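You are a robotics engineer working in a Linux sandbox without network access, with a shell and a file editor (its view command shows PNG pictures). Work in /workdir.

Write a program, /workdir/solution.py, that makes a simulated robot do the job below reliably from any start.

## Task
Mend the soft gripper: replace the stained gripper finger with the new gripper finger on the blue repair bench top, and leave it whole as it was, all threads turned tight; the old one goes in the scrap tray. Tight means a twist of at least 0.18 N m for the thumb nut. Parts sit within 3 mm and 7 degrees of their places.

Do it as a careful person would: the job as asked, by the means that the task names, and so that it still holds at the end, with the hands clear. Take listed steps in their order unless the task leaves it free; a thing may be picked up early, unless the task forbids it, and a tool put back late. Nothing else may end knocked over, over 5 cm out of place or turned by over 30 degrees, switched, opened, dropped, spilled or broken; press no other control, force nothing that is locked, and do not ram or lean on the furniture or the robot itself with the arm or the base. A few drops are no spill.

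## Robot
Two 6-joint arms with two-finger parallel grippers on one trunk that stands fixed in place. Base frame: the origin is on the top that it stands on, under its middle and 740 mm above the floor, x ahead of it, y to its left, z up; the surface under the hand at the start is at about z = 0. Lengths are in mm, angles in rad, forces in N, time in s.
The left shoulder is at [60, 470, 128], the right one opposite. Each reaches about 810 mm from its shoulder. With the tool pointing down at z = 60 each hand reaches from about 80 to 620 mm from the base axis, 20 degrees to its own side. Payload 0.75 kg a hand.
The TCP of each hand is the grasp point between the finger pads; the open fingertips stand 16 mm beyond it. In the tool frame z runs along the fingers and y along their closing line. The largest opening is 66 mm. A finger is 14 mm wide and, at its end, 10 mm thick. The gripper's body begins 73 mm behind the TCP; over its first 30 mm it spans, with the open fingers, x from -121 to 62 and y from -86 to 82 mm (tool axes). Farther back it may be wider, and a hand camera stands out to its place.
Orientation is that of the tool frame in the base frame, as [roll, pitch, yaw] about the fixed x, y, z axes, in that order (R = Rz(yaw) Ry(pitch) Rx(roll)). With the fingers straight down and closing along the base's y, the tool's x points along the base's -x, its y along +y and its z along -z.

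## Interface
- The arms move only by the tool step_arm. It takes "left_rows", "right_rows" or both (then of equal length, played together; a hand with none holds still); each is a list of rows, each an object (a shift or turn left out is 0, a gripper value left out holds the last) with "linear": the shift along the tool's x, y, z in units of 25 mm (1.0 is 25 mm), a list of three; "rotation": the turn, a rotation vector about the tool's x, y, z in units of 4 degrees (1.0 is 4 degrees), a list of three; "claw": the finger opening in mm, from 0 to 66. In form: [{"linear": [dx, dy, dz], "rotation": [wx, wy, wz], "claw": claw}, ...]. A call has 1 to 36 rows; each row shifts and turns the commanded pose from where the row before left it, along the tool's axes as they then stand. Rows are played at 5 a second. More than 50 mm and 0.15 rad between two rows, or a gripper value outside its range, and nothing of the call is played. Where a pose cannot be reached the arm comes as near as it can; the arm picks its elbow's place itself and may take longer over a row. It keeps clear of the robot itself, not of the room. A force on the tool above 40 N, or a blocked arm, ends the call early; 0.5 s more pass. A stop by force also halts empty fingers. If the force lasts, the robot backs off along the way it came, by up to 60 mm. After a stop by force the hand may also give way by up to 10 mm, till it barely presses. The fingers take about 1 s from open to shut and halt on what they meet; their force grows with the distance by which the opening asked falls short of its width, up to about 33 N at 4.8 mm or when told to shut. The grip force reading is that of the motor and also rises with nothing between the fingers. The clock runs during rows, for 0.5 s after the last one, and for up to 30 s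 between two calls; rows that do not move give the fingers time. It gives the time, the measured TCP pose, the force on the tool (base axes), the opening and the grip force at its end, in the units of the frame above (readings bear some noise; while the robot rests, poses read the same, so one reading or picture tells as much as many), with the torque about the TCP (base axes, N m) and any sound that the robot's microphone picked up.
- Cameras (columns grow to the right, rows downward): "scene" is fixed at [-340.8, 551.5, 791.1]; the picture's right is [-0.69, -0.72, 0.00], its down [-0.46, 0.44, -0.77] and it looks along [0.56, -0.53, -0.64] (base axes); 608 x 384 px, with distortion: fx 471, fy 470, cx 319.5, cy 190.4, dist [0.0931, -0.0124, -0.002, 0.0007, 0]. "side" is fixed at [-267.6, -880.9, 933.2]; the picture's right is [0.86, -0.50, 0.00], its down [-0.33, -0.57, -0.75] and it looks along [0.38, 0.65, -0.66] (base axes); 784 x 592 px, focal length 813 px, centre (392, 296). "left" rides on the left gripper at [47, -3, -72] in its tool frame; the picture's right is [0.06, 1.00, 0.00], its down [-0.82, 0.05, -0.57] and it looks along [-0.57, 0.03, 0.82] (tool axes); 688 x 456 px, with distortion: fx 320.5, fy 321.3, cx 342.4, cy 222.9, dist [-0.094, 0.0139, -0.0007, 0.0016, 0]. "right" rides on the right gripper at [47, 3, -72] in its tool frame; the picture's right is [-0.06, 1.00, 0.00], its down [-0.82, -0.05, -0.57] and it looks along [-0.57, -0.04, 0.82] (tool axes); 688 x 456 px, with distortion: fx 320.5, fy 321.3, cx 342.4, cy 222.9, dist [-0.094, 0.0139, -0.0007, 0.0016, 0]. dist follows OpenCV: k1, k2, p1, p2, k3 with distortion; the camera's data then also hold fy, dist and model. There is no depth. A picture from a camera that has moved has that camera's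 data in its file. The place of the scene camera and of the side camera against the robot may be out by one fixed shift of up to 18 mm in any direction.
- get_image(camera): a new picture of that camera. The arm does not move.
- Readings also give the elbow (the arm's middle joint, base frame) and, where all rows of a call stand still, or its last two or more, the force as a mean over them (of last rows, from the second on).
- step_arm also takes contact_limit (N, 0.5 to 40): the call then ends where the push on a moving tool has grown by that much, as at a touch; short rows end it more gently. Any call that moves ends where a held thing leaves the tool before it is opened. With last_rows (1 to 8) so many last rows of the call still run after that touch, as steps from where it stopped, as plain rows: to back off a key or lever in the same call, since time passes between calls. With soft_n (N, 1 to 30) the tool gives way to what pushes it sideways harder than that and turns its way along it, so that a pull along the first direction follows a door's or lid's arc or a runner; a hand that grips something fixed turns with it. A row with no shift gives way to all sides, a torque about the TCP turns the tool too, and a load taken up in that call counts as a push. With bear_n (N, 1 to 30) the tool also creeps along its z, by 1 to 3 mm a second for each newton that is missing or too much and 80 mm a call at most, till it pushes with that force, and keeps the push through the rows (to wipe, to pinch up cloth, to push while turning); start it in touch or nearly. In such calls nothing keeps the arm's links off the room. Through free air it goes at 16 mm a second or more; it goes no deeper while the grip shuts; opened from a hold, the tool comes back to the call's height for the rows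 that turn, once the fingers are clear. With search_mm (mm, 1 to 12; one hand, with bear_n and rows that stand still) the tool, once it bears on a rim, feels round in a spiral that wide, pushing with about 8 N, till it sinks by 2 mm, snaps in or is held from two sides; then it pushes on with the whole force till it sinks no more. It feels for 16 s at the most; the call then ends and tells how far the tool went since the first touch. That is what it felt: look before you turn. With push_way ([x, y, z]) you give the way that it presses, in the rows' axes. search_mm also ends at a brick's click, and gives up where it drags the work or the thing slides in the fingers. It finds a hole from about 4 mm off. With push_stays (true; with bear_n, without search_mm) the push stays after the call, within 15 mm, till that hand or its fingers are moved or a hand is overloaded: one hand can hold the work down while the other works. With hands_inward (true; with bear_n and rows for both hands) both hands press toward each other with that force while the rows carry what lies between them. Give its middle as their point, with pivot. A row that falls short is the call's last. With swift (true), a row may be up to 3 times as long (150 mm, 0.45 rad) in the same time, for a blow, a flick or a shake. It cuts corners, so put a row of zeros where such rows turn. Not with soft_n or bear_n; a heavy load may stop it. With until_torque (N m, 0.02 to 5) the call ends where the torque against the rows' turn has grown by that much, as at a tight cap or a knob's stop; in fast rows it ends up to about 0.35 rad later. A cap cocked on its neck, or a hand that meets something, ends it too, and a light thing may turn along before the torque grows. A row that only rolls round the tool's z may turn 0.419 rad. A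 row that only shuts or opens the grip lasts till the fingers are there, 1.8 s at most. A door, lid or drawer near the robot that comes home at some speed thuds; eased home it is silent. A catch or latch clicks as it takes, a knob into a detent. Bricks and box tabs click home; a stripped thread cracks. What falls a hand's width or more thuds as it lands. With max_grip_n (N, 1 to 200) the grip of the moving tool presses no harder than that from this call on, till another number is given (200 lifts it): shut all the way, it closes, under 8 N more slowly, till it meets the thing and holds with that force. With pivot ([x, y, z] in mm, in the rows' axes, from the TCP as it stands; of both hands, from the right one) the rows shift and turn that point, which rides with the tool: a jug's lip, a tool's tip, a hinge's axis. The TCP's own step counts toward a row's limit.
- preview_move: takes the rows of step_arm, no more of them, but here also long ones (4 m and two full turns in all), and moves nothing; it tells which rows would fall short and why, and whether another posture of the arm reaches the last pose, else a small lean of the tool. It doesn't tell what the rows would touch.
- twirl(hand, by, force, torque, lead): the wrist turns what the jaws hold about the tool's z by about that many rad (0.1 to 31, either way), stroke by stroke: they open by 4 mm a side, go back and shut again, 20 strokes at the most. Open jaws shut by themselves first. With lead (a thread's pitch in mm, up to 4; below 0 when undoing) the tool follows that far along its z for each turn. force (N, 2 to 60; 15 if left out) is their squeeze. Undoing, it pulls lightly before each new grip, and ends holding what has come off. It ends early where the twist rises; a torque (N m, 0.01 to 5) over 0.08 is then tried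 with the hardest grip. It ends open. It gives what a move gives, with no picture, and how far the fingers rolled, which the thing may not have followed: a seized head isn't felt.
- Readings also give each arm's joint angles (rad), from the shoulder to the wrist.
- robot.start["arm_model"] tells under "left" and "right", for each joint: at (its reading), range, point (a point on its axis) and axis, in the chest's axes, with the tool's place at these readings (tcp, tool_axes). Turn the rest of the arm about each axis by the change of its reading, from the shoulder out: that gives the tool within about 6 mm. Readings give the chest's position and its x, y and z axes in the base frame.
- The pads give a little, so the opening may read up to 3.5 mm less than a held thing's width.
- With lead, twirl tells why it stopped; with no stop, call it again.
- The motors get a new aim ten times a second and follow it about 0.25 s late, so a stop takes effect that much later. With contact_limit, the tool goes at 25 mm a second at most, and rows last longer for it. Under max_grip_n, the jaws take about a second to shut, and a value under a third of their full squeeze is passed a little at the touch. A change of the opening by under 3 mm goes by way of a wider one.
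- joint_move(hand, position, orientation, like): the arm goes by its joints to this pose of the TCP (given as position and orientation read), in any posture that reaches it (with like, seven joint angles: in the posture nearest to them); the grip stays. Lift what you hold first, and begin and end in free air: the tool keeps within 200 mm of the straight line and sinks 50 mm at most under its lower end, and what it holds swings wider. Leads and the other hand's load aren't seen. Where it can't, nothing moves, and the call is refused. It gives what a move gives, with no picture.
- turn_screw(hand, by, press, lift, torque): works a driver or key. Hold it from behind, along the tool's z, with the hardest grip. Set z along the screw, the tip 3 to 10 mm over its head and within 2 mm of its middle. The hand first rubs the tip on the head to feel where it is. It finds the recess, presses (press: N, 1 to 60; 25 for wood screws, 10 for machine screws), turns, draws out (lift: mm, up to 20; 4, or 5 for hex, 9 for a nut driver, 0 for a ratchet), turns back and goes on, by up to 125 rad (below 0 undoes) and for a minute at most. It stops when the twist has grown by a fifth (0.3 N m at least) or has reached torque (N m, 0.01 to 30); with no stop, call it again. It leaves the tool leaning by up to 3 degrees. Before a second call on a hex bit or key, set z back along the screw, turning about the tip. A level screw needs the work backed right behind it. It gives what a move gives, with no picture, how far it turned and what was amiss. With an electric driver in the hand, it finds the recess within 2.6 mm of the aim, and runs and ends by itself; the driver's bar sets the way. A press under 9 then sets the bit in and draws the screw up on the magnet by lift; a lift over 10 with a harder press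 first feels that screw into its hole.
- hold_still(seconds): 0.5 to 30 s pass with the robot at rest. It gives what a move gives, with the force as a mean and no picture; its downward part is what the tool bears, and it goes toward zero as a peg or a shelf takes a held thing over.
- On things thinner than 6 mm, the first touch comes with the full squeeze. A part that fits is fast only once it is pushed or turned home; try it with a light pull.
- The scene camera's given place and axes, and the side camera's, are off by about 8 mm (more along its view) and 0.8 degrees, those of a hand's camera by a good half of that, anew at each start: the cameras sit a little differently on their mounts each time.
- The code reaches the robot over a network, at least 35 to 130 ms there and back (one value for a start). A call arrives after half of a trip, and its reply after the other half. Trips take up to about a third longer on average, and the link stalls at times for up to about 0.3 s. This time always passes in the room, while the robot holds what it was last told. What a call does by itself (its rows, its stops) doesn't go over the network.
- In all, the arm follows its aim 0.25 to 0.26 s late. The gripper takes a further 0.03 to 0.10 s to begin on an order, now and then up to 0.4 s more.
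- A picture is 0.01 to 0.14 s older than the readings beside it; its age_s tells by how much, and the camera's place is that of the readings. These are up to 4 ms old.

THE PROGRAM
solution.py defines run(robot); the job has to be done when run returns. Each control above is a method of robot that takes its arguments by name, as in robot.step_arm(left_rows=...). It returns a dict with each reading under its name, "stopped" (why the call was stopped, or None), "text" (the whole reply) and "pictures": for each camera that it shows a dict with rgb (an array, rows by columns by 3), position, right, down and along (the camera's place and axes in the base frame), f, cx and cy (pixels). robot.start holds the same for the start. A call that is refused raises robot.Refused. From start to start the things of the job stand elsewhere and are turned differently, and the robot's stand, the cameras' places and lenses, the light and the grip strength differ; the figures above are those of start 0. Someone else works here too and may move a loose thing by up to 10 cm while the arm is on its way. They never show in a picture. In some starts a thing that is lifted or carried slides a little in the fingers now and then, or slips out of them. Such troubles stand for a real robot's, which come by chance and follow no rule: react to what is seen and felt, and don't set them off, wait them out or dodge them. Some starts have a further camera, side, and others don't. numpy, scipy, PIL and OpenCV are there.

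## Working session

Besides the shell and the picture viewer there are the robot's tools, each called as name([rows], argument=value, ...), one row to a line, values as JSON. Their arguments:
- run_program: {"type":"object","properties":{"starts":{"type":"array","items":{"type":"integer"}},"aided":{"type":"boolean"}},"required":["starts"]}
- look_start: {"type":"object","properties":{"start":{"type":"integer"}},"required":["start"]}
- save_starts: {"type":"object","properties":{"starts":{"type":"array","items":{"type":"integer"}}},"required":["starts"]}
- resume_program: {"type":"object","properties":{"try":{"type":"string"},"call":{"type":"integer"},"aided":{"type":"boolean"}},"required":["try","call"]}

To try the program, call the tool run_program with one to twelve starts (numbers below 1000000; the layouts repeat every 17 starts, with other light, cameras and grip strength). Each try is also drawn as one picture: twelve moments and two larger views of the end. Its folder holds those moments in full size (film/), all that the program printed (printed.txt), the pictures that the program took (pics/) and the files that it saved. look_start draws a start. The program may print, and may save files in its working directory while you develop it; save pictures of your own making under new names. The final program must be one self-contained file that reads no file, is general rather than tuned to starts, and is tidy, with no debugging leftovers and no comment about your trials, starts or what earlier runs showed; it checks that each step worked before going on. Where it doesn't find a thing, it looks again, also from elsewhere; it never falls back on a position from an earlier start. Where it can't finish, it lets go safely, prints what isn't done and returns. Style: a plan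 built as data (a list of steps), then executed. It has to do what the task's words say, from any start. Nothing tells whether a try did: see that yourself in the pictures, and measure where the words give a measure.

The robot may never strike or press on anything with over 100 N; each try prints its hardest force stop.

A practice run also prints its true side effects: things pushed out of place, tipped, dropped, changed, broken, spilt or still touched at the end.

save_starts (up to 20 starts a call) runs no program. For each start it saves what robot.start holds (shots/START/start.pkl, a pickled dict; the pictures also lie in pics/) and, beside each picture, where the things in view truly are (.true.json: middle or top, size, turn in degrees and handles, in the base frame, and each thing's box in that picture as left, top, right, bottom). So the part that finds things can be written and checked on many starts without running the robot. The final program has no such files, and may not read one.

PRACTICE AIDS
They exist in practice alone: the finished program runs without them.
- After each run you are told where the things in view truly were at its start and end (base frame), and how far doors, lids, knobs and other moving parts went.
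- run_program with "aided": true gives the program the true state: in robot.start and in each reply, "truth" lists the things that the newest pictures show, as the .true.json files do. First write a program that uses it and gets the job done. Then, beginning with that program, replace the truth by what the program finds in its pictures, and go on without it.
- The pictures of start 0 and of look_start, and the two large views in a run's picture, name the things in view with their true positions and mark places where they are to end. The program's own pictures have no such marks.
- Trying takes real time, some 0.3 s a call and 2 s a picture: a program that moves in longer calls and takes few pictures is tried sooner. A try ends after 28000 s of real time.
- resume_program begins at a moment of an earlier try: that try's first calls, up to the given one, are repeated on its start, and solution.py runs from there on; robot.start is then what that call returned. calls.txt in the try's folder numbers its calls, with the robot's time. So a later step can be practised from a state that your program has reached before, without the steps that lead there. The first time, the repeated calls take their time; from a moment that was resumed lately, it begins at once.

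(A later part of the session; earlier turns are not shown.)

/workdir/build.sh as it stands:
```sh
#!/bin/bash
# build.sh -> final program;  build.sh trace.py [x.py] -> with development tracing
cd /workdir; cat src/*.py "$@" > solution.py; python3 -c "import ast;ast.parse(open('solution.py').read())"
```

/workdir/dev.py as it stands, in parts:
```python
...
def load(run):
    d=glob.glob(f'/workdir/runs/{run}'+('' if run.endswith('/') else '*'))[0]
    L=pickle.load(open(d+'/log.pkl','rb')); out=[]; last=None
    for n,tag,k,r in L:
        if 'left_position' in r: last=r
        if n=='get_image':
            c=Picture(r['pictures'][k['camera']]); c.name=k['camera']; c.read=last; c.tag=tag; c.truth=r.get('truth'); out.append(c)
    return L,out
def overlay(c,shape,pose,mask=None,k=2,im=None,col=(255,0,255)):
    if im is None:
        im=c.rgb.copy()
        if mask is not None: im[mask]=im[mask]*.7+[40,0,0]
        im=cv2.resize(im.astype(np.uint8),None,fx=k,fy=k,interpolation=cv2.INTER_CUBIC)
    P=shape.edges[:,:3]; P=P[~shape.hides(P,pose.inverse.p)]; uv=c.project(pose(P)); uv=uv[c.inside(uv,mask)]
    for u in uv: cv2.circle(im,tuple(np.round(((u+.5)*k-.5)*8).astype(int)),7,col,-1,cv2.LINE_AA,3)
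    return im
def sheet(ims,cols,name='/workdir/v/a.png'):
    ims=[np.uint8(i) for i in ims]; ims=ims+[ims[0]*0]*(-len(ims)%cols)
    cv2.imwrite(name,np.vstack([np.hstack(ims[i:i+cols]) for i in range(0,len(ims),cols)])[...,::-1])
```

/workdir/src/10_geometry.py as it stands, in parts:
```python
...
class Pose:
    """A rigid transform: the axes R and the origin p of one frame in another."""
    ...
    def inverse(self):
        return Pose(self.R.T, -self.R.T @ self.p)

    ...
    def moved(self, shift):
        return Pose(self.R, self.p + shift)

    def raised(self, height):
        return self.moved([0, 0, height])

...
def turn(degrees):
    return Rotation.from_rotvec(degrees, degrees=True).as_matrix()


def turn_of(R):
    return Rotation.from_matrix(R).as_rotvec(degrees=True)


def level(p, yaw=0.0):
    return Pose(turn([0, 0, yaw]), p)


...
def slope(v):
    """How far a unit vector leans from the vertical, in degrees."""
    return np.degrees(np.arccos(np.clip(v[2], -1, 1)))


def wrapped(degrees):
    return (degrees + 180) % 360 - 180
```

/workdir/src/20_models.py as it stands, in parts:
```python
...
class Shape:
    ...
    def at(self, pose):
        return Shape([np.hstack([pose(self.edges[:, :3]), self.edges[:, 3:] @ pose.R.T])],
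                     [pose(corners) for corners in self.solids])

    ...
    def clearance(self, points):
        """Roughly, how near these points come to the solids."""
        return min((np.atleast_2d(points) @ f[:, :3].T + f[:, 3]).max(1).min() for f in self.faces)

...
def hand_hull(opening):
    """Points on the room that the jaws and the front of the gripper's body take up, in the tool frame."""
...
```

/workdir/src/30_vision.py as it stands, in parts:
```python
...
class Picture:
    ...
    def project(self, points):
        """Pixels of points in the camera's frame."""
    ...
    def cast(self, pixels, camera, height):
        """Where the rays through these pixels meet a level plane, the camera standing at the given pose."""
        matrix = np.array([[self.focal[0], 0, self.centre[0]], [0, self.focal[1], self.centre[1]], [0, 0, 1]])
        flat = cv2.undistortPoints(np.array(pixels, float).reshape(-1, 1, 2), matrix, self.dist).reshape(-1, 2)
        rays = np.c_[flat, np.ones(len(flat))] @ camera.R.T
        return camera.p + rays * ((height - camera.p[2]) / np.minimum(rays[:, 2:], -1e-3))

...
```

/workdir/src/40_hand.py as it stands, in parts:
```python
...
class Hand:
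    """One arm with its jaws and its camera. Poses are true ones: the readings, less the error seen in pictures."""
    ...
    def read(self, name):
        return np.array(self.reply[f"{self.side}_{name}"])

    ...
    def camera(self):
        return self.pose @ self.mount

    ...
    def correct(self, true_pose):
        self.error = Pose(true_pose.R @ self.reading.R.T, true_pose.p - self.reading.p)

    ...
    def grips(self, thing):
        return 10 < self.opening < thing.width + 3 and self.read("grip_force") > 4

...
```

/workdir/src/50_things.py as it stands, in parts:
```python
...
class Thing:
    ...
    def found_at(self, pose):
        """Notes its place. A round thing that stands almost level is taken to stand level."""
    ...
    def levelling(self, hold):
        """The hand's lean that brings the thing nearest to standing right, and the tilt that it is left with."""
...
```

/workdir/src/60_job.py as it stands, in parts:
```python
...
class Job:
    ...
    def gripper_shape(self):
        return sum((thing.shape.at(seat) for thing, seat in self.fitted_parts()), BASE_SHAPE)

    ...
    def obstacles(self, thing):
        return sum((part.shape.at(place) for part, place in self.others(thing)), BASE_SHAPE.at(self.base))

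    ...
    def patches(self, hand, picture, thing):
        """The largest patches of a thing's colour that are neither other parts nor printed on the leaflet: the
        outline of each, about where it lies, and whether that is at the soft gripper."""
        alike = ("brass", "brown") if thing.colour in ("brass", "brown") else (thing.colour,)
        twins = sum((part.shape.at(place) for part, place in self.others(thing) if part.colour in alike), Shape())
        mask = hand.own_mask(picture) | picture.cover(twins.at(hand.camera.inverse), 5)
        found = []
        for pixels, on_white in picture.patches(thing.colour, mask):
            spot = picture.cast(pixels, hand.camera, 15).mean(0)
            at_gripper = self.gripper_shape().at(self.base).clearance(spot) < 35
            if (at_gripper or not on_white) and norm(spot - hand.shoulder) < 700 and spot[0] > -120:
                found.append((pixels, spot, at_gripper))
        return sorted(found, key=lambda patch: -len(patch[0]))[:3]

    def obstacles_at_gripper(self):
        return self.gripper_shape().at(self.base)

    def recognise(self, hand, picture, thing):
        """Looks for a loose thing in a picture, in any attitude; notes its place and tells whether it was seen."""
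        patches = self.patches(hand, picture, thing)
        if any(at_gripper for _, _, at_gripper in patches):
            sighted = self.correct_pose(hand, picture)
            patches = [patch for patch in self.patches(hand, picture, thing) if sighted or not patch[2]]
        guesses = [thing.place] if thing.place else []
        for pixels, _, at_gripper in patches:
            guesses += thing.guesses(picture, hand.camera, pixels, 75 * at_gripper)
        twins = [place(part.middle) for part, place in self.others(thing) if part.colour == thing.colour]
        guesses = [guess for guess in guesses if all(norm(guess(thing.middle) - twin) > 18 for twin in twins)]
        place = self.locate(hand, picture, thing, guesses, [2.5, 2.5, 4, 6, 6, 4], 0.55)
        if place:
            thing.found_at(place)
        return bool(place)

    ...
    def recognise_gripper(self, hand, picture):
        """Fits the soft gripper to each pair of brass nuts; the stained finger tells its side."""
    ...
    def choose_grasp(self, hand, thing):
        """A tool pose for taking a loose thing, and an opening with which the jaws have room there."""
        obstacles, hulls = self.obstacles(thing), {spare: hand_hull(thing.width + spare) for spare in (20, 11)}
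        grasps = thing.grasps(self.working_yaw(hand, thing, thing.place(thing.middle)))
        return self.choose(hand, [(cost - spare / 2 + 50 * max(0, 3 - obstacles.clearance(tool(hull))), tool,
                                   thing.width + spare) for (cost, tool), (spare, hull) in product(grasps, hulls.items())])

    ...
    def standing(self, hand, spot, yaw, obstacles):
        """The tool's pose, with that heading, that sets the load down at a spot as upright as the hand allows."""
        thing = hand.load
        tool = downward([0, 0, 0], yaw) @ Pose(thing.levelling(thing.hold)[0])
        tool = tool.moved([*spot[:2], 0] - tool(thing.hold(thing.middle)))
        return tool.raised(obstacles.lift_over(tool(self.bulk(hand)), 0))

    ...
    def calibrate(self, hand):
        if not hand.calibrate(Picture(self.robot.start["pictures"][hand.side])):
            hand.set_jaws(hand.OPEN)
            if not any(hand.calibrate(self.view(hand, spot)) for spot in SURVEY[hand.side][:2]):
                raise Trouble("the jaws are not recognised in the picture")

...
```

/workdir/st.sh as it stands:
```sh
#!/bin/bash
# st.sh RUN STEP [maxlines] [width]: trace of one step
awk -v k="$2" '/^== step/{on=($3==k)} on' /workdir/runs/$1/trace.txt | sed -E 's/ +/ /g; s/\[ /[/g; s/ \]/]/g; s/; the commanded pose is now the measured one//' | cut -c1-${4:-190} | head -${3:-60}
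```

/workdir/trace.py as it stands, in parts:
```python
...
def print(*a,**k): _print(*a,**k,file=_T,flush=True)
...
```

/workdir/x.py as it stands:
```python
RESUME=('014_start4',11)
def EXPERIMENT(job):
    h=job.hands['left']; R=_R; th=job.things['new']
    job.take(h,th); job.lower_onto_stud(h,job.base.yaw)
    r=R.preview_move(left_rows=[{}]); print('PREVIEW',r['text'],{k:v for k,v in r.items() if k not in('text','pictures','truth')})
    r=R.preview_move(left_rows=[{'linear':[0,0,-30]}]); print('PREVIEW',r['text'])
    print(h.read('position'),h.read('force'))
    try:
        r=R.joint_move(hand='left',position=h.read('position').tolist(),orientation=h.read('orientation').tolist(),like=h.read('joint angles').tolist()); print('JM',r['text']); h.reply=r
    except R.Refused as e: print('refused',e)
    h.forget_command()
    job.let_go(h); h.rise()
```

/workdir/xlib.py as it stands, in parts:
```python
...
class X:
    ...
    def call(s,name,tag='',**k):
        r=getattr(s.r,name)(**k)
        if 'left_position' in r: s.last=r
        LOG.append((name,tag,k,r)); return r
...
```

```bash
cd /workdir && python3 - <<'EOF'
s=open('/workdir/src/60_job.py').read()
s=s.replace("""    def obstacles_at_gripper(self):
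        return self.gripper_shape().at(self.base)

""","")
s=s.replace("""        found = []
        for pixels, on_white in picture.patches(thing.colour, mask):
            spot = picture.cast(pixels, hand.camera, 15).mean(0)
            at_gripper = self.gripper_shape().at(self.base).clearance(spot) < 35
""","""        found, gripper = [], self.gripper_shape().at(self.base)
        for pixels, on_white in picture.patches(thing.colour, mask):
            spot = picture.cast(pixels, hand.camera, 15).mean(0)
            at_gripper = gripper.clearance(spot) < 35
""")
open('/workdir/src/60_job.py','w').write(s)
EOF
cat > t28.py <<'EOF'
# offline recognise on stored pictures: t28.py RUN KEY call...
exec(open('dev.py').read())
import sys
run,key=sys.argv[1:3]
L,P=load(run+'/')
class R: start=L[0][3]
job=Job(R)
for h in job.hands.values(): h.calibrate(Picture(R.start['pictures'][h.side]))
for c in P:
    h=job.hands[c.name]; h.reply=c.read
    f=job.recognise_gripper(h,c)
    if f:
        seen=h.camera@f; job.base=level([*seen.p[:2],0],0); h.correct(job.base@f.inverse@h.mount.inverse); break
T=[t for t in c.truth or [] if 'soft' in t['name']]
print('base',job.base.p,T and T[0]['centre'])
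job.stack={'nut':['old','collar'],'collar':['new'],'old':[],'new':[]}[key]
if len(sys.argv)==3: print([(c.tag,c.name) for c in P]); sys.exit()
ims=[]
for c in P:
    if str(c.tag) not in sys.argv[3:]: continue
    h=job.hands[c.name]; h.reply=c.read; th=job.things[key]; th.place=None
    F=[]; f0=c.fit; c.fit=lambda *a,**k:(F.append(f0(*a,**k)),F[-1])[1]
    t=time.time(); ok=job.recognise(h,c,th)
    print(c.tag,ok,f'{time.time()-t:.1f}s',' '.join(f'{m.share:.2f}/{m.count}' for m in F))
    if ok: print('   in base',job.base.inverse(th.place(th.middle)),'tilt',slope(th.place.R[:,2]),'yaw',th.place.yaw)
    print('   true',[(t['name'],t['centre'],t['tilt']) for t in c.truth or [] if th.name.split()[-1] in t['name']])
    im=overlay(c,th.shape,h.camera.inverse@th.place,k=3) if ok else cv2.resize(c.rgb,None,fx=3,fy=3)
    if ok:
        u=c.project(h.camera.inverse(th.place(th.middle)))*3; r=200 if th.is_round else 400
        im=cv2.getRectSubPix(np.uint8(im),(2*r,2*r),tuple(map(float,u)))
    ims.append(cv2.resize(im,(400,400),interpolation=cv2.INTER_AREA))
sheet(ims,4)
EOF
for r in 016_start17 016_start18 011_start1 011_start2 016_start25; do python3 t28.py $r nut; done
```

```text
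base [194.2   -8.81   0.  ] []
[(3, 'right'), (5, 'right'), (7, 'right'), (10, 'right'), (58, 'right'), (63, 'right'), (71, 'right'), (77, 'right'), (81, 'right'), (90, 'right'), (96, 'right'), (99, 'right'), (102, 'right'), (109, 'right'), (110, 'right'), (113, 'left'), (115, 'left'), (119, 'left'), (126, 'left'), (130, 'left'), (133, 'left'), (135, 'left'), (148, 'left'), (152, 'right'), (156, 'right'), (162, 'right'), (179, 'right'), (183, 'right'), (195, 'right'), (200, 'right'), (209, 'right'), (214, 'right'), (224, 'right'), (229, 'right'), (236, 'right'), (241, 'right'), (247, 'right'), (252, 'right'), (260, 'right'), (265, 'right'), (272, 'right'), (277, 'right'), (286, 'right'), (291, 'right')]
base [195.08  -6.2    0.  ] []
[(3, 'right'), (5, 'right'), (7, 'right'), (10, 'right'), (56, 'right'), (61, 'right'), (69, 'right'), (77, 'right'), (81, 'right'), (90, 'right'), (97, 'right'), (100, 'right'), (103, 'right'), (110, 'right'), (111, 'right'), (114, 'left'), (116, 'left'), (121, 'left'), (128, 'left'), (133, 'left'), (135, 'left'), (138, 'left'), (145, 'left'), (149, 'right'), (153, 'right'), (162, 'right'), (195, 'right'), (197, 'right'), (199, 'right'), (201, 'right'), (203, 'right'), (205, 'right'), (207, 'right'), (209, 'right'), (211, 'right'), (214, 'right'), (222, 'right'), (224, 'right'), (227, 'right'), (229, 'right'), (231, 'right'), (233, 'right'), (235, 'right'), (237, 'right'), (239, 'right'), (242, 'right'), (250, 'right'), (252, 'right'), (255, 'right'), (257, 'right'), (259, 'right'), (261, 'right'), (264, 'right'), (266, 'right'), (268, 'right'), (271, 'right'), (280, 'right'), (282, 'right'), (285, 'right'), (287, 'right'), (290, 'right'), (292, 'right'), (295, 'right'), (297, 'right'), (301, 'right'), (305, 'right'), (307, 'right'), (310,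 'right'), (312, 'right'), (315, 'right'), (317, 'right'), (320, 'right'), (323, 'right'), (326, 'right'), (334, 'right'), (336, 'right'), (339, 'right'), (341, 'right'), (344, 'right'), (346, 'right'), (349, 'right'), (352, 'right'), (355, 'right'), (363, 'right'), (365, 'right'), (368, 'right'), (370, 'right'), (373, 'right'), (375, 'right'), (378, 'right'), (381, 'right'), (386, 'right')]
base [194.77  -4.68   0.  ] []
[(3, 'right'), (5, 'right'), (7, 'right'), (10, 'right'), (71, 'right'), (74, 'right')]
base [161.42  -0.81   0.  ] []
[(3, 'right'), (5, 'right'), (7, 'right'), (10, 'right'), (64, 'right'), (67, 'right')]
base [153.28  -0.59   0.  ] []
[(3, 'right'), (5, 'right'), (7, 'right'), (10, 'right'), (52, 'right'), (57, 'right'), (65, 'right'), (71, 'right'), (75, 'right'), (84, 'right'), (90, 'right'), (96, 'right'), (98, 'right'), (100, 'right'), (104, 'right'), (114, 'right'), (116, 'right'), (118, 'right'), (126, 'right'), (128, 'right'), (130, 'right'), (141, 'right'), (144, 'right'), (148, 'right'), (152, 'right'), (153, 'right'), (156, 'right'), (160, 'right'), (164, 'right'), (167, 'right'), (170, 'right'), (172, 'right'), (176, 'right'), (180, 'right'), (184, 'right'), (193, 'right'), (196, 'right'), (200, 'right')]
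```

```bash
cd /workdir && python3 t28.py 016_start17 collar 152 156 183 195 209 214 && cp v/a.png v/b1.png; python3 t28.py 016_start18 collar 149 153 195 197 222 224 && cp v/a.png v/b2.png; python3 t28.py 011_start1 nut 71 74 && cp v/a.png v/b3.png;  python3 t28.py 011_start2 nut 64 67 && cp v/a.png v/b4.png; python3 t28.py 016_start25 old 96 98 100 104 114 116 118 126 && cp v/a.png v/b5.png; python3 - <<'EOF'
import cv2,numpy as np
I=[cv2.imread(f'/workdir/v/b{i}.png') for i in (1,2,3,4,5)]
T=[im[y:y+400,x:x+400] for im in I for y in range(0,im.shape[0],400) for x in range(0,1600,400)]
T=[cv2.resize(t,(300,300),interpolation=cv2.INTER_AREA) for t in T if t.any()]
T+= [T[0]*0]*(-len(T)%6)
cv2.imwrite('/workdir/v/a.png',np.vstack([np.hstack(T[i:i+6]) for i in range(0,len(T),6)]))
EOF
```

```text
base [194.2   -8.81   0.  ] []
152 True 0.8s 0.90/66 0.64/67 0.70/66 0.63/66 0.39/67 0.35/67
   in base [ 153.82 -166.07    7.08] tilt 0.0 yaw 0.0
   true [('clamp collar', [182.0, 38.0, 57.0], 0), ('clamp collar', [340.0, -164.0, 7.0], 0)]
156 True 0.8s 0.86/65 0.69/60 0.40/66 0.49/64 0.40/66 0.38/67
   in base [ 153.67 -164.07    8.5 ] tilt 0.0 yaw 0.0
   true [('clamp collar', [182.0, 38.0, 57.0], 0), ('clamp collar', [340.0, -164.0, 7.0], 0)]
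183 True 1.5s 0.74/318 0.86/64 0.74/59 0.74/59 0.54/65 0.52/65 0.39/66 0.40/66 0.86/64
   in base [11.1  -4.37 15.88] tilt 0.0 yaw 0.0
   true [('clamp collar', [182.0, 38.0, 57.0], 0), ('clamp collar', [194.0, -5.0, 15.0], 0)]
195 True 1.5s 0.81/577 0.82/66 0.73/67 0.74/67 0.69/66 0.70/66 0.82/66 0.60/66 0.60/66
   in base [13.54 -4.58 10.63] tilt 0.0 yaw 0.0
   true [('clamp collar', [182.0, 38.0, 57.0], 0), ('clamp collar', [194.0, -5.0, 15.0], 0)]
209 True 1.5s 0.74/552 0.87/66 0.73/66 0.73/66 0.87/66 0.69/66 0.69/66 0.51/67 0.50/67
   in base [13.93 -4.08 10.03] tilt 0.0 yaw 0.0
   true [('clamp collar', [182.0, 38.0, 57.0], 0), ('clamp collar', [194.0, -5.0, 15.0], 0)]
214 True 1.4s 0.67/414 0.77/64 0.70/63 0.70/63 0.58/65 0.59/66 0.53/66 0.52/66 0.77/64
   in base [11.24 -4.19 13.11] tilt 0.0 yaw 0.0
   true [('clamp collar', [182.0, 38.0, 57.0], 0), ('clamp collar', [194.0, -5.0, 15.0], 0)]
base [195.08  -6.2    0.  ] []
149 True 0.8s 0.91/66 0.61/67 0.74/66 0.56/66 0.41/67 0.35/67
   in base [ 153.47 -166.26    7.62] tilt 0.0 yaw 0.0
   true [('clamp collar', [182.0, 38.0, 57.0], 0), ('clamp collar', [338.0, -164.0, 7.0], 0)]
153 True 0.8s 0.87/64 0.69/61 0.38/66 0.48/64 0.37/66 0.44/66
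   in base [ 152.22 -164.65    7.43] tilt 0.0 yaw 0.0
   true [('clamp collar', [182.0, 38.0, 57.0], 0), ('clamp collar', [338.0, -164.0, 7.0], 0)]
195 True 1.6s 0.73/537 0.35/66 0.40/66 0.86/66 0.34/67 0.54/67 0.38/66 0.33/67 0.51/66
   in base [ 35.73 -20.93  60.8 ] tilt 35.82043576421106 yaw -99.45552245710391
   true [('clamp collar', [182.0, 38.0, 57.0], 0), ('clamp collar', [220.0, -20.0, 59.0], 132)]
197 True 1.5s 0.82/480 0.41/66 0.34/66 0.64/66 0.39/66 0.70/67 0.67/64 0.30/66 0.49/65
   in base [ 39.52 -20.44  54.44] tilt 51.33869120185908 yaw -90.99212650799987
   true [('clamp collar', [182.0, 38.0, 57.0], 0), ('clamp collar', [220.0, -20.0, 59.0], 132)]
222 True 1.5s 0.73/584 0.33/67 0.40/67 0.85/66 0.41/67 0.34/67 0.34/66 0.49/67 0.56/67
   in base [ 35.8  -21.31  60.13] tilt 36.898542472791455 yaw -99.12073236742762
   true [('clamp collar', [182.0, 38.0, 57.0], 0), ('clamp collar', [220.0, -20.0, 59.0], 132)]
224 True 1.5s 0.79/495 0.38/66 0.37/67 0.72/67 0.33/66 0.65/66 0.67/64 0.50/67 0.46/65
   in base [ 38.46 -20.4   56.52] tilt 50.93827192328768 yaw -91.09745209350017
   true [('clamp collar', [182.0, 38.0, 57.0], 0), ('clamp collar', [220.0, -20.0, 59.0], 132)]
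base [194.77  -4.68   0.  ] []
71 True 1.7s 0.79/304 0.76/69 0.80/99 0.80/99 0.76/69 0.52/93 0.53/93 0.51/99 0.51/99
   in base [ -56.69 -143.89    6.8 ] tilt 180.0 yaw 0.0
   true [('thumb nut', [182.0, 38.0, 72.0], 0), ('thumb nut', [126.0, -143.0, 8.0], 180)]
74 True 1.7s 0.79/304 0.74/69 0.56/99 0.56/99 0.56/61 0.55/61 0.74/69 0.81/98 0.81/98
   in base [ -56.78 -144.02    6.51] tilt 180.0 yaw 0.0
   true [('thumb nut', [182.0, 38.0, 72.0], 0), ('thumb nut', [126.0, -143.0, 8.0], 180)]
base [161.42  -0.81   0.  ] []
64 False 0.0s 
   true [('thumb nut', [182.0, 38.0, 72.0], 0), ('thumb nut', [109.0, 58.0, 13.0], 90)]
67 False 0.0s 
   true [('thumb nut', [182.0, 38.0, 72.0], 0), ('thumb nut', [109.0, 58.0, 13.0], 90)]
base [153.28  -0.59   0.  ] []
96 True 1.7s 0.89/158 0.33/201 0.41/196 0.51/195 0.59/183 0.48/199 0.77/198 0.41/203
   in base [-145.91 -119.64    5.73] tilt 1.9359353087612596 yaw 31.60438367570314
   true [('gripper finger', [139.0, 37.0, 40.0], 180), ('gripper finger', [92.0, 246.0, 10.0], 0), ('stained gripper finger', [43.0, -120.0, 10.0], 0)]
98 True 2.0s 0.87/203 0.87/203 0.42/201 0.57/238 0.52/202 0.40/201 0.48/202 0.46/202 0.40/158
   in base [-143.3  -134.62    4.16] tilt 1.9261932828550068 yaw 30.872692345979647
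   true [('gripper finger', [139.0, 37.0, 40.0], 180), ('gripper finger', [92.0, 246.0, 10.0], 0), ('stained gripper finger', [43.0, -120.0, 10.0], 0)]
100 False 1.5s 0.33/148 0.30/150 0.26/125 0.26/162 0.24/170 0.18/147 0.54/200
   true [('gripper finger', [139.0, 37.0, 40.0], 180), ('gripper finger', [92.0, 246.0, 10.0], 0), ('stained gripper finger', [43.0, -120.0, 10.0], 0)]
104 True 1.6s 0.34/113 0.31/206 0.22/179 0.58/171 0.27/181 0.38/115 0.24/200 0.34/160
   in base [-99.98 -87.98   2.84] tilt 84.3282042755298 yaw -151.2363385538959
   true [('gripper finger', [139.0, 37.0, 40.0], 180), ('gripper finger', [92.0, 246.0, 10.0], 0), ('stained gripper finger', [43.0, -120.0, 10.0], 0)]
114 True 2.0s 0.89/177 0.61/199 0.40/199 0.43/203 0.45/201 0.48/180 0.76/216 0.40/197
   in base [-133.5  -122.1     5.67] tilt 1.8832508456536363 yaw 30.21413179061515
   true [('gripper finger', [139.0, 37.0, 40.0], 180), ('gripper finger', [92.0, 246.0, 10.0], 0), ('stained gripper finger', [56.0, -120.0, 10.0], 0)]
116 False 2.1s 0.49/141 0.23/195 0.37/156 0.32/164 0.32/168 0.36/156 0.33/147 0.33/162
   true [('gripper finger', [139.0, 37.0, 40.0], 180), ('gripper finger', [92.0, 246.0, 10.0], 0), ('stained gripper finger', [56.0, -120.0, 10.0], 0)]
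118 False 0.1s 
   true [('gripper finger', [139.0, 37.0, 40.0], 180), ('gripper finger', [92.0, 246.0, 10.0], 0), ('stained gripper finger', [56.0, -120.0, 10.0], 0)]
126 True 2.1s 0.89/177 0.61/199 0.46/203 0.41/187 0.61/239 0.46/183 0.54/202 0.49/233
   in base [-133.45 -120.16    6.04] tilt 1.7369716220009246 yaw 30.071512704532164
   true [('gripper finger', [139.0, 37.0, 40.0], 180), ('gripper finger', [92.0, 246.0, 10.0], 0), ('stained gripper finger', [56.0, -120.0, 10.0], 0)]
```

View /workdir/v/a.png

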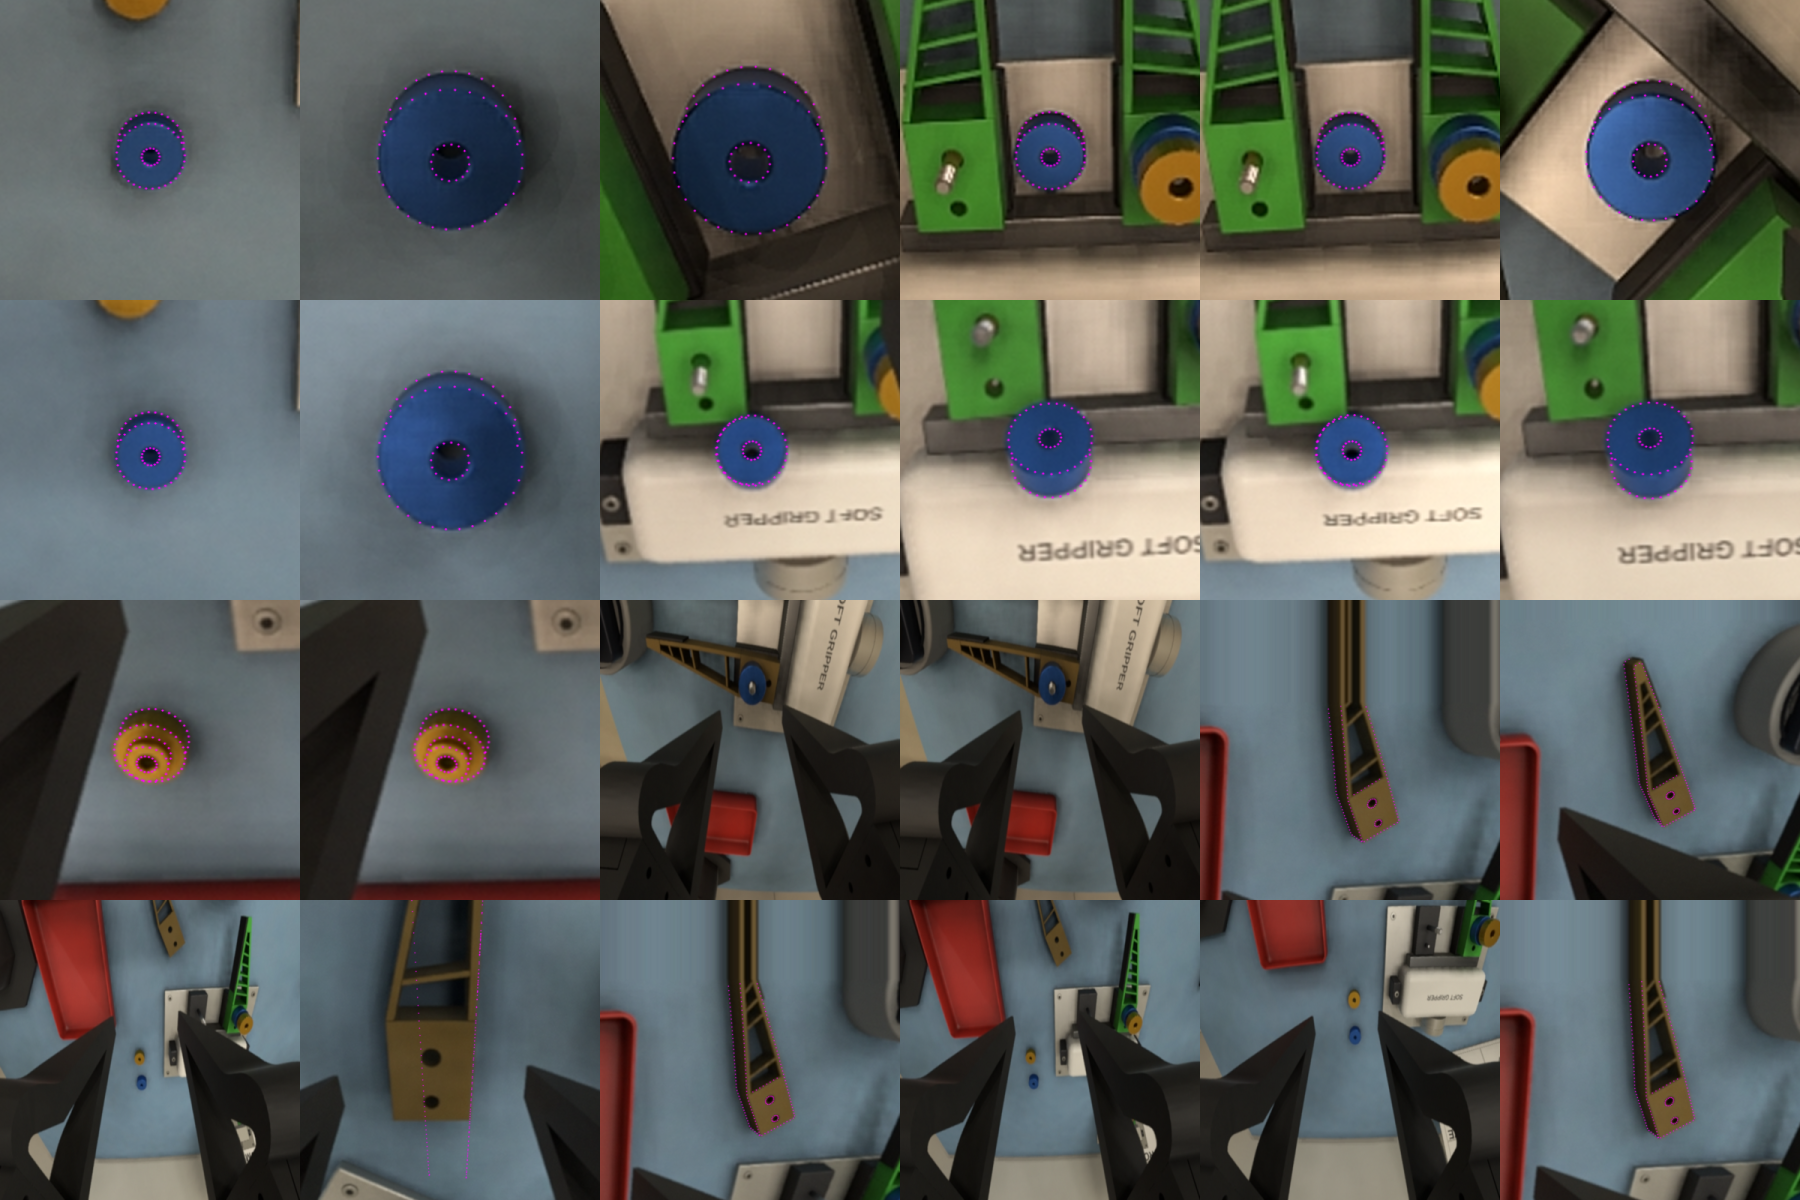

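```bash
cd /workdir && sed -i 's/\[2.5, 2.5, 4, 6, 6, 4\], 0.55)/[2.5, 2.5, 4, 6, 6, 4], 0.62)/' src/60_job.py && cat > t29.py <<'EOF'
exec(open('dev.py').read())
S=pickle.load(open('shots/0/start.pkl','rb'))
class R: start=S
job=Job(R); job.base=level([182,0,0]); h=job.hands['right']; Hand.reaches=lambda s,g:True
job.stack=['new']; job.things['tray'].place=level([120,-280,0])
def rest(th,Rm,xy,z0=0):
    P=Pose(Rm); P=P.moved([*xy,0]-P(th.middle)); return P.raised(z0-P(th.shape.corners)[:,2].min())
for key,name,Rm,xy,z0 in [('nut','up',np.eye(3),(270,-165),0),('nut','down',turn([180,0,0]),(270,-165),0),('nut','side',turn([90,0,0]),(270,-165),0),('nut','side2',turn([0,90,0]),(270,-165),0),('nut','48',turn([0,48,0]),(270,-165),0),
    ('collar','up',np.eye(3),(270,-165),0),('collar','side',turn([90,0,0]),(270,-165),0),('collar','slot',np.eye(3),(194,-5),8),('collar','wedged',turn([0,-48,0]),(220,-20),44),
    ('old','up',turn([0,0,30]),(43,-120),0),('old','side',turn([90,0,0]),(43,-140),0),('old','down',turn([180,0,0]),(243,-180),0),('new','side',turn([90,0,0]),(243,-180),0),('new','down',turn([180,0,0]),(243,-180),0)]:
    th=job.things[key]; th.found_at(rest(th,Rm,xy,z0)); t=time.time()
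    try: tool,op=job.choose_grasp(h,th)
    except Trouble as e: print(key,name,e); continue
    th.hold=tool.inverse@th.place; h.load=th; h.reply=dict(S,right_width=th.width)
    lean,left=th.levelling(th.hold); st=job.standing(h,[270,-220],0,job.obstacles(th))
    end=st@th.hold
    print(key,name,f'{time.time()-t:.2f}s tool',tool.p,'yaw',round(wrapped(tool.yaw-180)),'z',tool.R[:,2],'op',op,'grip in tool',th.hold(th.grips[0]),'clear',round(job.obstacles(th).clearance(tool(hand_hull(op))),1),'low',tool(hand_hull(op))[:,2].min().round(1),
      '| lean',turn_of(lean),'left',round(left),'end tilt',round(slope(end.R[:,2])),'underside',end(th.shape.corners)[:,2].min().round(1))
    h.load=None; th.place=None
EOF
python3 t29.py
```

```text
nut up 0.18s tool [ 270. -165.   20.] yaw -147 z [ 0.  0. -1.] op 46 grip in tool [0. 0. 9.] clear 20.1 low 4.0 | lean [0. 0. 0.] left 0 end tilt 0 underside 0.0
nut down 0.80s tool [ 262.48 -167.5    22.68] yaw -162 z [ 0.5   0.17 -0.85] op 46 grip in tool [-2.65  0.   19.19] clear 3.9 low 5.4 | lean [  0. -52.   0.] left 96 end tilt 96 underside 10.2
nut side 0.08s tool [ 270.   -171.18   22.68] yaw -90 z [-0.    0.53 -0.85] op 46 grip in tool [-2.65 -0.   10.23] clear 3.5 low 5.4 | lean [  0. -52.   0.] left 6 end tilt 6 underside 17.0
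nut side2 0.08s tool [ 276.18 -165.     22.68] yaw 0 z [-0.53  0.   -0.85] op 46 grip in tool [-2.65  0.   10.23] clear 20.8 low 5.4 | lean [  0. -52.   0.] left 6 end tilt 6 underside 17.0
nut 48 0.07s tool [ 272.23 -165.     20.  ] yaw 0 z [ 0.  0. -1.] op 46 grip in tool [-0.    0.    6.99] clear 22.2 low 4.0 | lean [  0. -48.   0.] left 0 end tilt 0 underside 10.6
collar up 0.22s tool [ 270. -165.   20.] yaw 0 z [ 0.  0. -1.] op 48 grip in tool [ 0.  0. 13.] clear 21.4 low 4.0 | lean [0. 0. 0.] left 0 end tilt 0 underside 0.0
collar side 0.10s tool [ 270.   -167.55   22.68] yaw -90 z [-0.    0.53 -0.85] op 48 grip in tool [-2.65 -0.    9.05] clear 3.5 low 5.4 | lean [  0. -52.   0.] left 6 end tilt 6 underside 21.0
collar slot 0.19s tool [194.  -5.  34.] yaw 30 z [ 0.  0. -1.] op 39 grip in tool [ 0.  0. 19.] clear -8.0 low 18.0 | lean [0. 0. 0.] left 0 end tilt 0 underside 0.0
collar wedged 0.09s tool [215.01 -20.    71.77] yaw -180 z [ 0.53  0.   -0.85] op 48 grip in tool [-2.65  0.   13.65] clear -0.1 low 54.5 | lean [  0. -16.   0.] left 0 end tilt 0 underside 0.0
old up 0.08s tool [ 84.64 -97.12  20.  ] yaw 30 z [ 0.  0. -1.] op 52 grip in tool [ 0.  0. 10.] clear 10.0 low 4.0 | lean [0. 0. 0.] left 0 end tilt 0 underside 0.0
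old side 0.08s tool [  90.5 -140.    20. ] yaw 0 z [ 0.  0. -1.] op 52 grip in tool [0. 0. 4.] clear 21.0 low 4.0 | lean [0. 0. 0.] left 0 end tilt 90 underside 6.3
old down 0.08s tool [ 290.5 -179.    20. ] yaw 0 z [ 0.  0. -1.] op 52 grip in tool [ 0. -0. 10.] clear 31.0 low 4.0 | lean [0. 0. 0.] left 0 end tilt 180 underside 29.0
new side 0.05s tool [ 290.5 -180.    20. ] yaw 0 z [ 0.  0. -1.] op 52 grip in tool [0. 0. 4.] clear 31.0 low 4.0 | lean [68.  0.  0.] left 22 end tilt 22 underside 35.6
new down 0.05s tool [ 290.5 -179.    20. ] yaw 0 z [ 0.  0. -1.] op 52 grip in tool [ 0. -0. 10.] clear 31.0 low 4.0 | lean [-68.   0.   0.] left 112 end tilt 112 underside 30.1
```

```bash
cd /workdir && ./build.sh trace.py
```

```text
(no output)
```

run_program(starts=[17,28,23], aided=true)

```text
start 17: the program ran to its end; ended at 897 s after 548 calls; force stops 0; side effects: none; picture: runs/018_start17/film.png
truly, at the start (base frame, mm): gripper finger middle [139.0, 37.0, 40.0], turned 90.0 degrees; gripper finger middle [216.0, 254.0, 10.0], turned 141.0 degrees; clamp collar middle [182.0, 38.0, 57.0], turned -90.0 degrees; clamp collar middle [182.0, -38.0, 57.0], turned -90.0 degrees; thumb nut middle [182.0, 38.0, 72.0], turned -90.0 degrees; thumb nut middle [182.0, -38.0, 72.0], turned -90.0 degrees; stained gripper finger middle [138.0, -37.0, 40.0], turned -90.0 degrees; grip scrap top [120.0, -280.0, 4.0], turned -90.0 degrees; scrap tray middle [120.0, -280.0, 15.0], turned -90.0 degrees; leaflet middle [486.0, 320.0, 133.0], turned -84.0 degrees
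truly, at the end (base frame, mm): gripper finger middle [139.0, 37.0, 40.0], turned 90.0 degrees; gripper finger middle [139.0, -37.0, 40.0], turned -90.0 degrees; clamp collar middle [182.0, 38.0, 57.0], turned -90.0 degrees; clamp collar middle [182.0, -38.0, 57.0], turned -120.0 degrees; thumb nut middle [182.0, 38.0, 72.0], turned -112.0 degrees; thumb nut middle [182.0, -38.0, 72.0], turned -50.0 degrees; stained gripper finger middle [127.0, -280.0, 14.0], turned -91.0 degrees; grip scrap top [120.0, -280.0, 4.0], turned -90.0 degrees; scrap tray middle [120.0, -280.0, 15.0], turned -90.0 degrees; leaflet middle [486.0, 320.0, 133.0], turned -84.0 degrees
  the stained finger is not in the tray
  the stained finger is not in the tray
  the stained finger is not in the tray
  the stained finger is not in the tray
  the left hand was stopped on its way
Done: the new finger is fitted, both thumb nuts are tight, and the stained finger lies in the scrap tray.

start 28: the program ran to its end; ended at 602 s after 387 calls; force stops 0; side effects: none; picture: runs/018_start28/film.png
truly, at the start (base frame, mm): gripper finger middle [139.0, 37.0, 40.0], turned 90.0 degrees; gripper finger middle [41.0, 224.0, 10.0], turned -180.0 degrees; clamp collar middle [182.0, 38.0, 57.0], turned -90.0 degrees; clamp collar middle [182.0, -38.0, 57.0], turned -90.0 degrees; thumb nut middle [182.0, 38.0, 72.0], turned -90.0 degrees; thumb nut middle [182.0, -38.0, 72.0], turned -90.0 degrees; stained gripper finger middle [138.0, -37.0, 40.0], turned -90.0 degrees; grip scrap top [120.0, -280.0, 4.0], turned -90.0 degrees; scrap tray middle [120.0, -280.0, 15.0], turned -90.0 degrees; leaflet middle [391.0, 344.0, 133.0], turned -87.0 degrees
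truly, at the end (base frame, mm): gripper finger middle [139.0, 37.0, 40.0], turned 90.0 degrees; gripper finger middle [41.0, 224.0, 10.0], turned -180.0 degrees; clamp collar middle [182.0, 38.0, 57.0], turned -90.0 degrees; clamp collar middle [337.0, -169.0, 7.0], turned -120.0 degrees; thumb nut middle [182.0, 38.0, 72.0], turned -90.0 degrees; thumb nut middle [272.0, -168.0, 8.0], turned -48.0 degrees; stained gripper finger middle [121.0, -281.0, 14.0], turned -90.0 degrees; grip scrap top [120.0, -280.0, 4.0], turned -90.0 degrees; leaflet middle [391.0, 344.0, 133.0], turned -87.0 degrees; scrap tray middle [120.0, -280.0, 15.0], turned -90.0 degrees
  the stained finger is not in the tray
  the stained finger is not in the tray
  the stained finger is not in the tray
  the stained finger is not in the tray
  the stained finger is not in the tray
Not done: put the stained finger in the scrap tray; fit the new finger; put the collar back; start the thumb n

start 23: the program ran to its end; ended at 576 s after 391 calls; force stops 0; side effects: none; picture: runs/018_start23/film.png
truly, at the start (base frame, mm): gripper finger middle [139.0, 37.0, 40.0], turned 90.0 degrees; gripper finger middle [61.0, 305.0, 10.0], turned 79.0 degrees; clamp collar middle [182.0, 38.0, 57.0], turned -90.0 degrees; clamp collar middle [182.0, -38.0, 57.0], turned -90.0 degrees; thumb nut middle [182.0, 38.0, 72.0], turned -90.0 degrees; thumb nut middle [182.0, -38.0, 72.0], turned -90.0 degrees; stained gripper finger middle [138.0, -37.0, 40.0], turned -90.0 degrees; grip scrap top [120.0, -280.0, 4.0], turned -90.0 degrees; leaflet middle [451.0, 326.0, 133.0], turned -102.0 degrees; scrap tray middle [120.0, -280.0, 15.0], turned -90.0 degrees
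truly, at the end (base frame, mm): gripper finger middle [139.0, 37.0, 40.0], turned 90.0 degrees; gripper finger middle [61.0, 305.0, 10.0], turned 79.0 degrees; clamp collar middle [182.0, 38.0, 57.0], turned -90.0 degrees; clamp collar middle [333.0, -167.0, 7.0], turned -120.0 degrees; thumb nut middle [182.0, 38.0, 72.0], turned -90.0 degrees; thumb nut middle [269.0, -168.0, 8.0], turned -47.0 degrees; stained gripper finger middle [119.0, -279.0, 14.0], turned -89.0 degrees; grip scrap top [121.0, -278.0, 4.0], turned -89.0 degrees; scrap tray middle [121.0, -278.0, 15.0], turned -89.0 degrees; leaflet middle [451.0, 326.0, 133.0], turned -102.0 degrees
  the stained finger is not in the tray
  the stained finger is not in the tray
  the stained finger is not in the tray
  the stained finger is not in the tray
  the stained finger is not in the tray
Not done: put the stained finger in the scrap tray; fit the new finger; put the collar back; start the thumb n
```

```bash
cd /workdir && ./st.sh 018_start28 8 42 200; grep -h "locate stained" runs/018_start23/trace.txt | tail -4 | cut -c1-250;  grep -h "locate scrap" runs/018_start23/trace.txt | tail -2 | cut -c1-250
```

```text
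== step 8 call 91 t=181 put the stained finger in the scrap tray
 92 184s jaws 52 [271.6 -173.9 221.] F[0.6 1.3 -2.] Tz0.00 w52.0/0
 93 186s shift r [180.6 -45. 130.] gap [0.1 3.5 2.3] [0.5 0.3 -0.4] F[-1.1 -3. -1.] Tz0.00 w52.0/0
 94 188s shift r [180.6 -45. 105.] gap [1.2 -1.7 -0.2] [-0.2 -0.2 0.] F[0. 0.7 1.8] Tz0.02 w52.0/0
 95 188s sight True 0.71/354 [0.3 -1.8 -3.2] [-6.5 -3. -3.2]
 95 188s locate stained finger 0.83/96 [133.4 -43.8 40.] -0.3 tilt 0.2 true [([138.0, -37.0, 39.0], 0.0, 2)]
 96 191s shift r [180.6 -45. 82.] gap [-0.2 1.1 -0.1] [0. -0.1 0.5] F[0.5 0.4 0.9] Tz-0.01 w52.0/0
 97 192s shift r [180.6 -45. 67.] gap [-0.7 0.5 -1.1] [0.1 -0. 0.3] F[-0.2 0.8 1.8] Tz-0.01 w52.0/0
 98 194s lower r [180.6 -45. 50.] gap [-0.6 -1.4 0.8] [0. 0.1 -0.1] F[0.5 0.5 2.7] Tz0.01 w52.0/0
 99 196s jaws 0 [181.1 -44.3 47.9] F[1.3 1.3 7.2] Tz0.02 w30.9/32
 100 198s shift r [181.1 -44.3 109.9] gap [-0.2 -0.3 6.7] [0.6 -0.2 -0.] F[-1.3 0. -2.5] Tz0.00 w30.9/32 load@stud[0.2 0.1 85.3]
 101 199s shift r [181.1 -44.3 109.9] gap [-0.1 -0.1 0.6] [0.2 -0.1 -0.1] F[0.1 2.1 -2.4] Tz-0.04 w30.9/32 load@stud[0.1 -0. 91.4]
 102 199s locate stained finger 0.74/81 [133.8 -43.1 101.1] -0.2 tilt 0.3 hold [-0.1 -0.2 -2.] [0.3 -0.1] true [([138.0, -36.0, 101.0], 0.0, 2)]
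 103 202s shift r [175.4 -227. 110.1] gap [1.6 -0.2 -10.2] [-0.9 0.1 -0.1] F[2.4 2.6 0.3] Tz0.01 w30.9/32
 104 203s shift r [175.4 -227. 110.1] gap [-2. -0.3 0.2] [-0.2 0.2 -0.1] F[-0.6 -0.5 1.] Tz0.01 w30.9/32
 105 204s shift r [150. -290.1 110.] gap [0.4 -1.4 -3.] [-0.3 0.2 -0.1] F[1.2 3.5 -0.7] Tz0.01 w30.9/32
 106 204s locate scrap tray 0.96/24 0.08/36 [120.1 -288.3 7.6] 179.3 tilt 0.9 true [([120.0, -280.0, 15.0], 0.0, 0)]
 TEXT ['every row is in reach']
 108 207s shift r [167.4 -289.9 61.9] gap [-0.1 1.4 0.6] [0.1 0.2 -0.2] F[0.4 0.2 2.5] Tz0.04 w30.9/32
 109 208s shift r [167.4 -289.9 40.] gap [0.7 0.2 0.7] [0.2 -0.5 0.2] F[0.4 0.1 1.7] Tz0.02 w30.9/32
 110 208s locate stained finger 0.77/80 [119. -288.2 30.4] -1.2 tilt 1.4 hold [0.5 -0.1 -2.2] [2. 0.3] true [([125.0, -284.0, 33.0], 0.0, 1)]
 STOP 111 stopped in row 7 (right hand): the force on the tool changed by as much as was asked; the commanded pose now lies on the row's line, as far along as the tool got
 112 212s settle [168.6 -288.6 19.3] F[0.3 0.5 -1.6] Tz0.04 w30.9/32
 112 212s lower r [168. -290.2 15.9] gap [-0.7 -1.7 -3.4] [-0.2 0.3 -0.5] F[0.3 0.5 -1.6] Tz0.04 w30.9/32
 113 213s jaws 54 [168.6 -288.3 19.5] F[0. 0.5 -0.6] Tz0.00 w53.7/0
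 114 216s shift r [168.6 -288.3 130.] gap [-2.3 -2.6 0.3] [-0.5 0.1 -0.3] F[0.8 0.7 -3.4] Tz-0.03 w53.7/0
 115 218s shift r [60.1 -288.3 220.] gap [-2.2 -2.6 -0.6] [0.1 0.6 0.2] F[1.1 0.2 -2.6] Tz0.02 w53.7/0
 116 218s locate scrap tray 0.94/130 0.94/130 [117.5 -290.2 7.9] 179.9 tilt 1.1 true [([120.0, -280.0, 15.0], 0.0, 0)]
 117 218s locate stained finger 0.94/238 0.94/238 0.94/238 0.64/238 0.71/238 0.50/200 0.49/200 0.58/202 0.43/202 [122.8 -293.7 12.1] 0.6 tilt 1.5 true [([127.0, -284.0, 14.0], 1.0, 0)]
 the stained finger is not in the tray
 118 222s jaws 66.0 [62.1 -285.3 221.8] F[0.1 0. -2.1] Tz0.03 w66.0/0
 119 222s locate scrap tray 0.94/130 0.92/130 [117.4 -290.2 8.] 179.9 tilt 1.1 true [([120.0, -280.0, 15.0], 0.0, 0)]
 120 222s locate stained finger 0.93/238 0.93/238 0.93/238 0.72/238 0.72/238 0.44/200 0.47/201 0.61/202 0.42/202 [122.7 -293.6 12.6] 0.6 tilt 1.5 true [([127.0, -284.0, 14.0], 1.0, 0)]
 121 222s locate stained finger 0.94/238 0.94/238 0.94/238 0.72/238 0.72/238 0.43/200 0.48/201 0.59/202 0.41/202 [122.7 -293.9 12.1] 0.6 tilt 1.4 true [([127.0, -284.0, 14.0], 1.0, 0)]
 TEXT ['every row is in reach']
 122 222s grasp [170.1 -294.6 21.8] yaw 1 lean 1 open 52
 123 228s jaws 52 [62.1 -285.6 222.7] F[0.6 -0.2 -1.1] Tz0.01 w51.8/0
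 124 230s shift r [169.8 -295.9 130.] gap [1.7 0.8 -4.2] [-0.3 0.3 0.1] F[0.7 1. 2.1] Tz0.02 w51.8/0
 125 232s shift r [169.8 -295.9 76.8] gap [0.1 -0.8 0.4] [-0.1 -0.2 -0.] F[0.4 -0.1 1.8] Tz0.02 w51.8/0
 126 232s locate stained finger 0.89/106 0.40/155 0.27/154 0.25/159 0.32/167 0.33/151 0.39/121 0.33/167 0.35/156 [120.3 -287.8 12.3] -0.1 tilt 0.1 true [([127.0, -284.0, 14.0], 1.0, 0)]
 TEXT ['every row is in reach']
 127 232s grasp [167.7 -288.9 22.2] yaw 0 lean 0 open 52
    368 542s locate stained finger 0.90/98 0.40/123 0.28/170 0.28/154 0.27/164 0.41/123 0.32/165 0.29/107 0.28/164 [ 117.2 -272.2   13.4] 0.1 tilt 0.4  true [([119.0, -277.0, 14.0], 1.0, 0)]
    375 553s locate stained finger 0.79/83 [ 116.9 -272.4   33.9] 0.9 tilt 0.8 hold [-1.1  0.1 -0.3] [0.9 0.5]  true [([118.0, -277.0, 35.0], 2.0, 0)]
    382 560s locate stained finger 0.78/83 [ 118.  -273.6   39.4] 0.7 tilt 0.4 hold [-1.1  0.1 -0.2] [1.1 0.3]  true [([119.0, -278.0, 41.0], 1.0, 1)]
    389 569s locate stained finger 0.95/238 0.95/238 0.95/238 0.70/238 0.70/238 0.47/200 0.58/202 0.48/200 0.43/202 [ 114.4 -276.3   13.1] 1.0 tilt 1.5  true [([119.0, -279.0, 14.0], 1.0, 0)]
    378 556s locate scrap tray 0.99/40 0.05/40 0.00/37 [ 118.  -273.2   17.2] 0.7 tilt 0.6  true [([121.0, -278.0, 15.0], 1.0, 0)]
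    388 569s locate scrap tray 0.94/130 0.94/130 [ 117.9 -276.2   13.5] 0.8 tilt 1.7  true [([121.0, -278.0, 15.0], 1.0, 0)]
```

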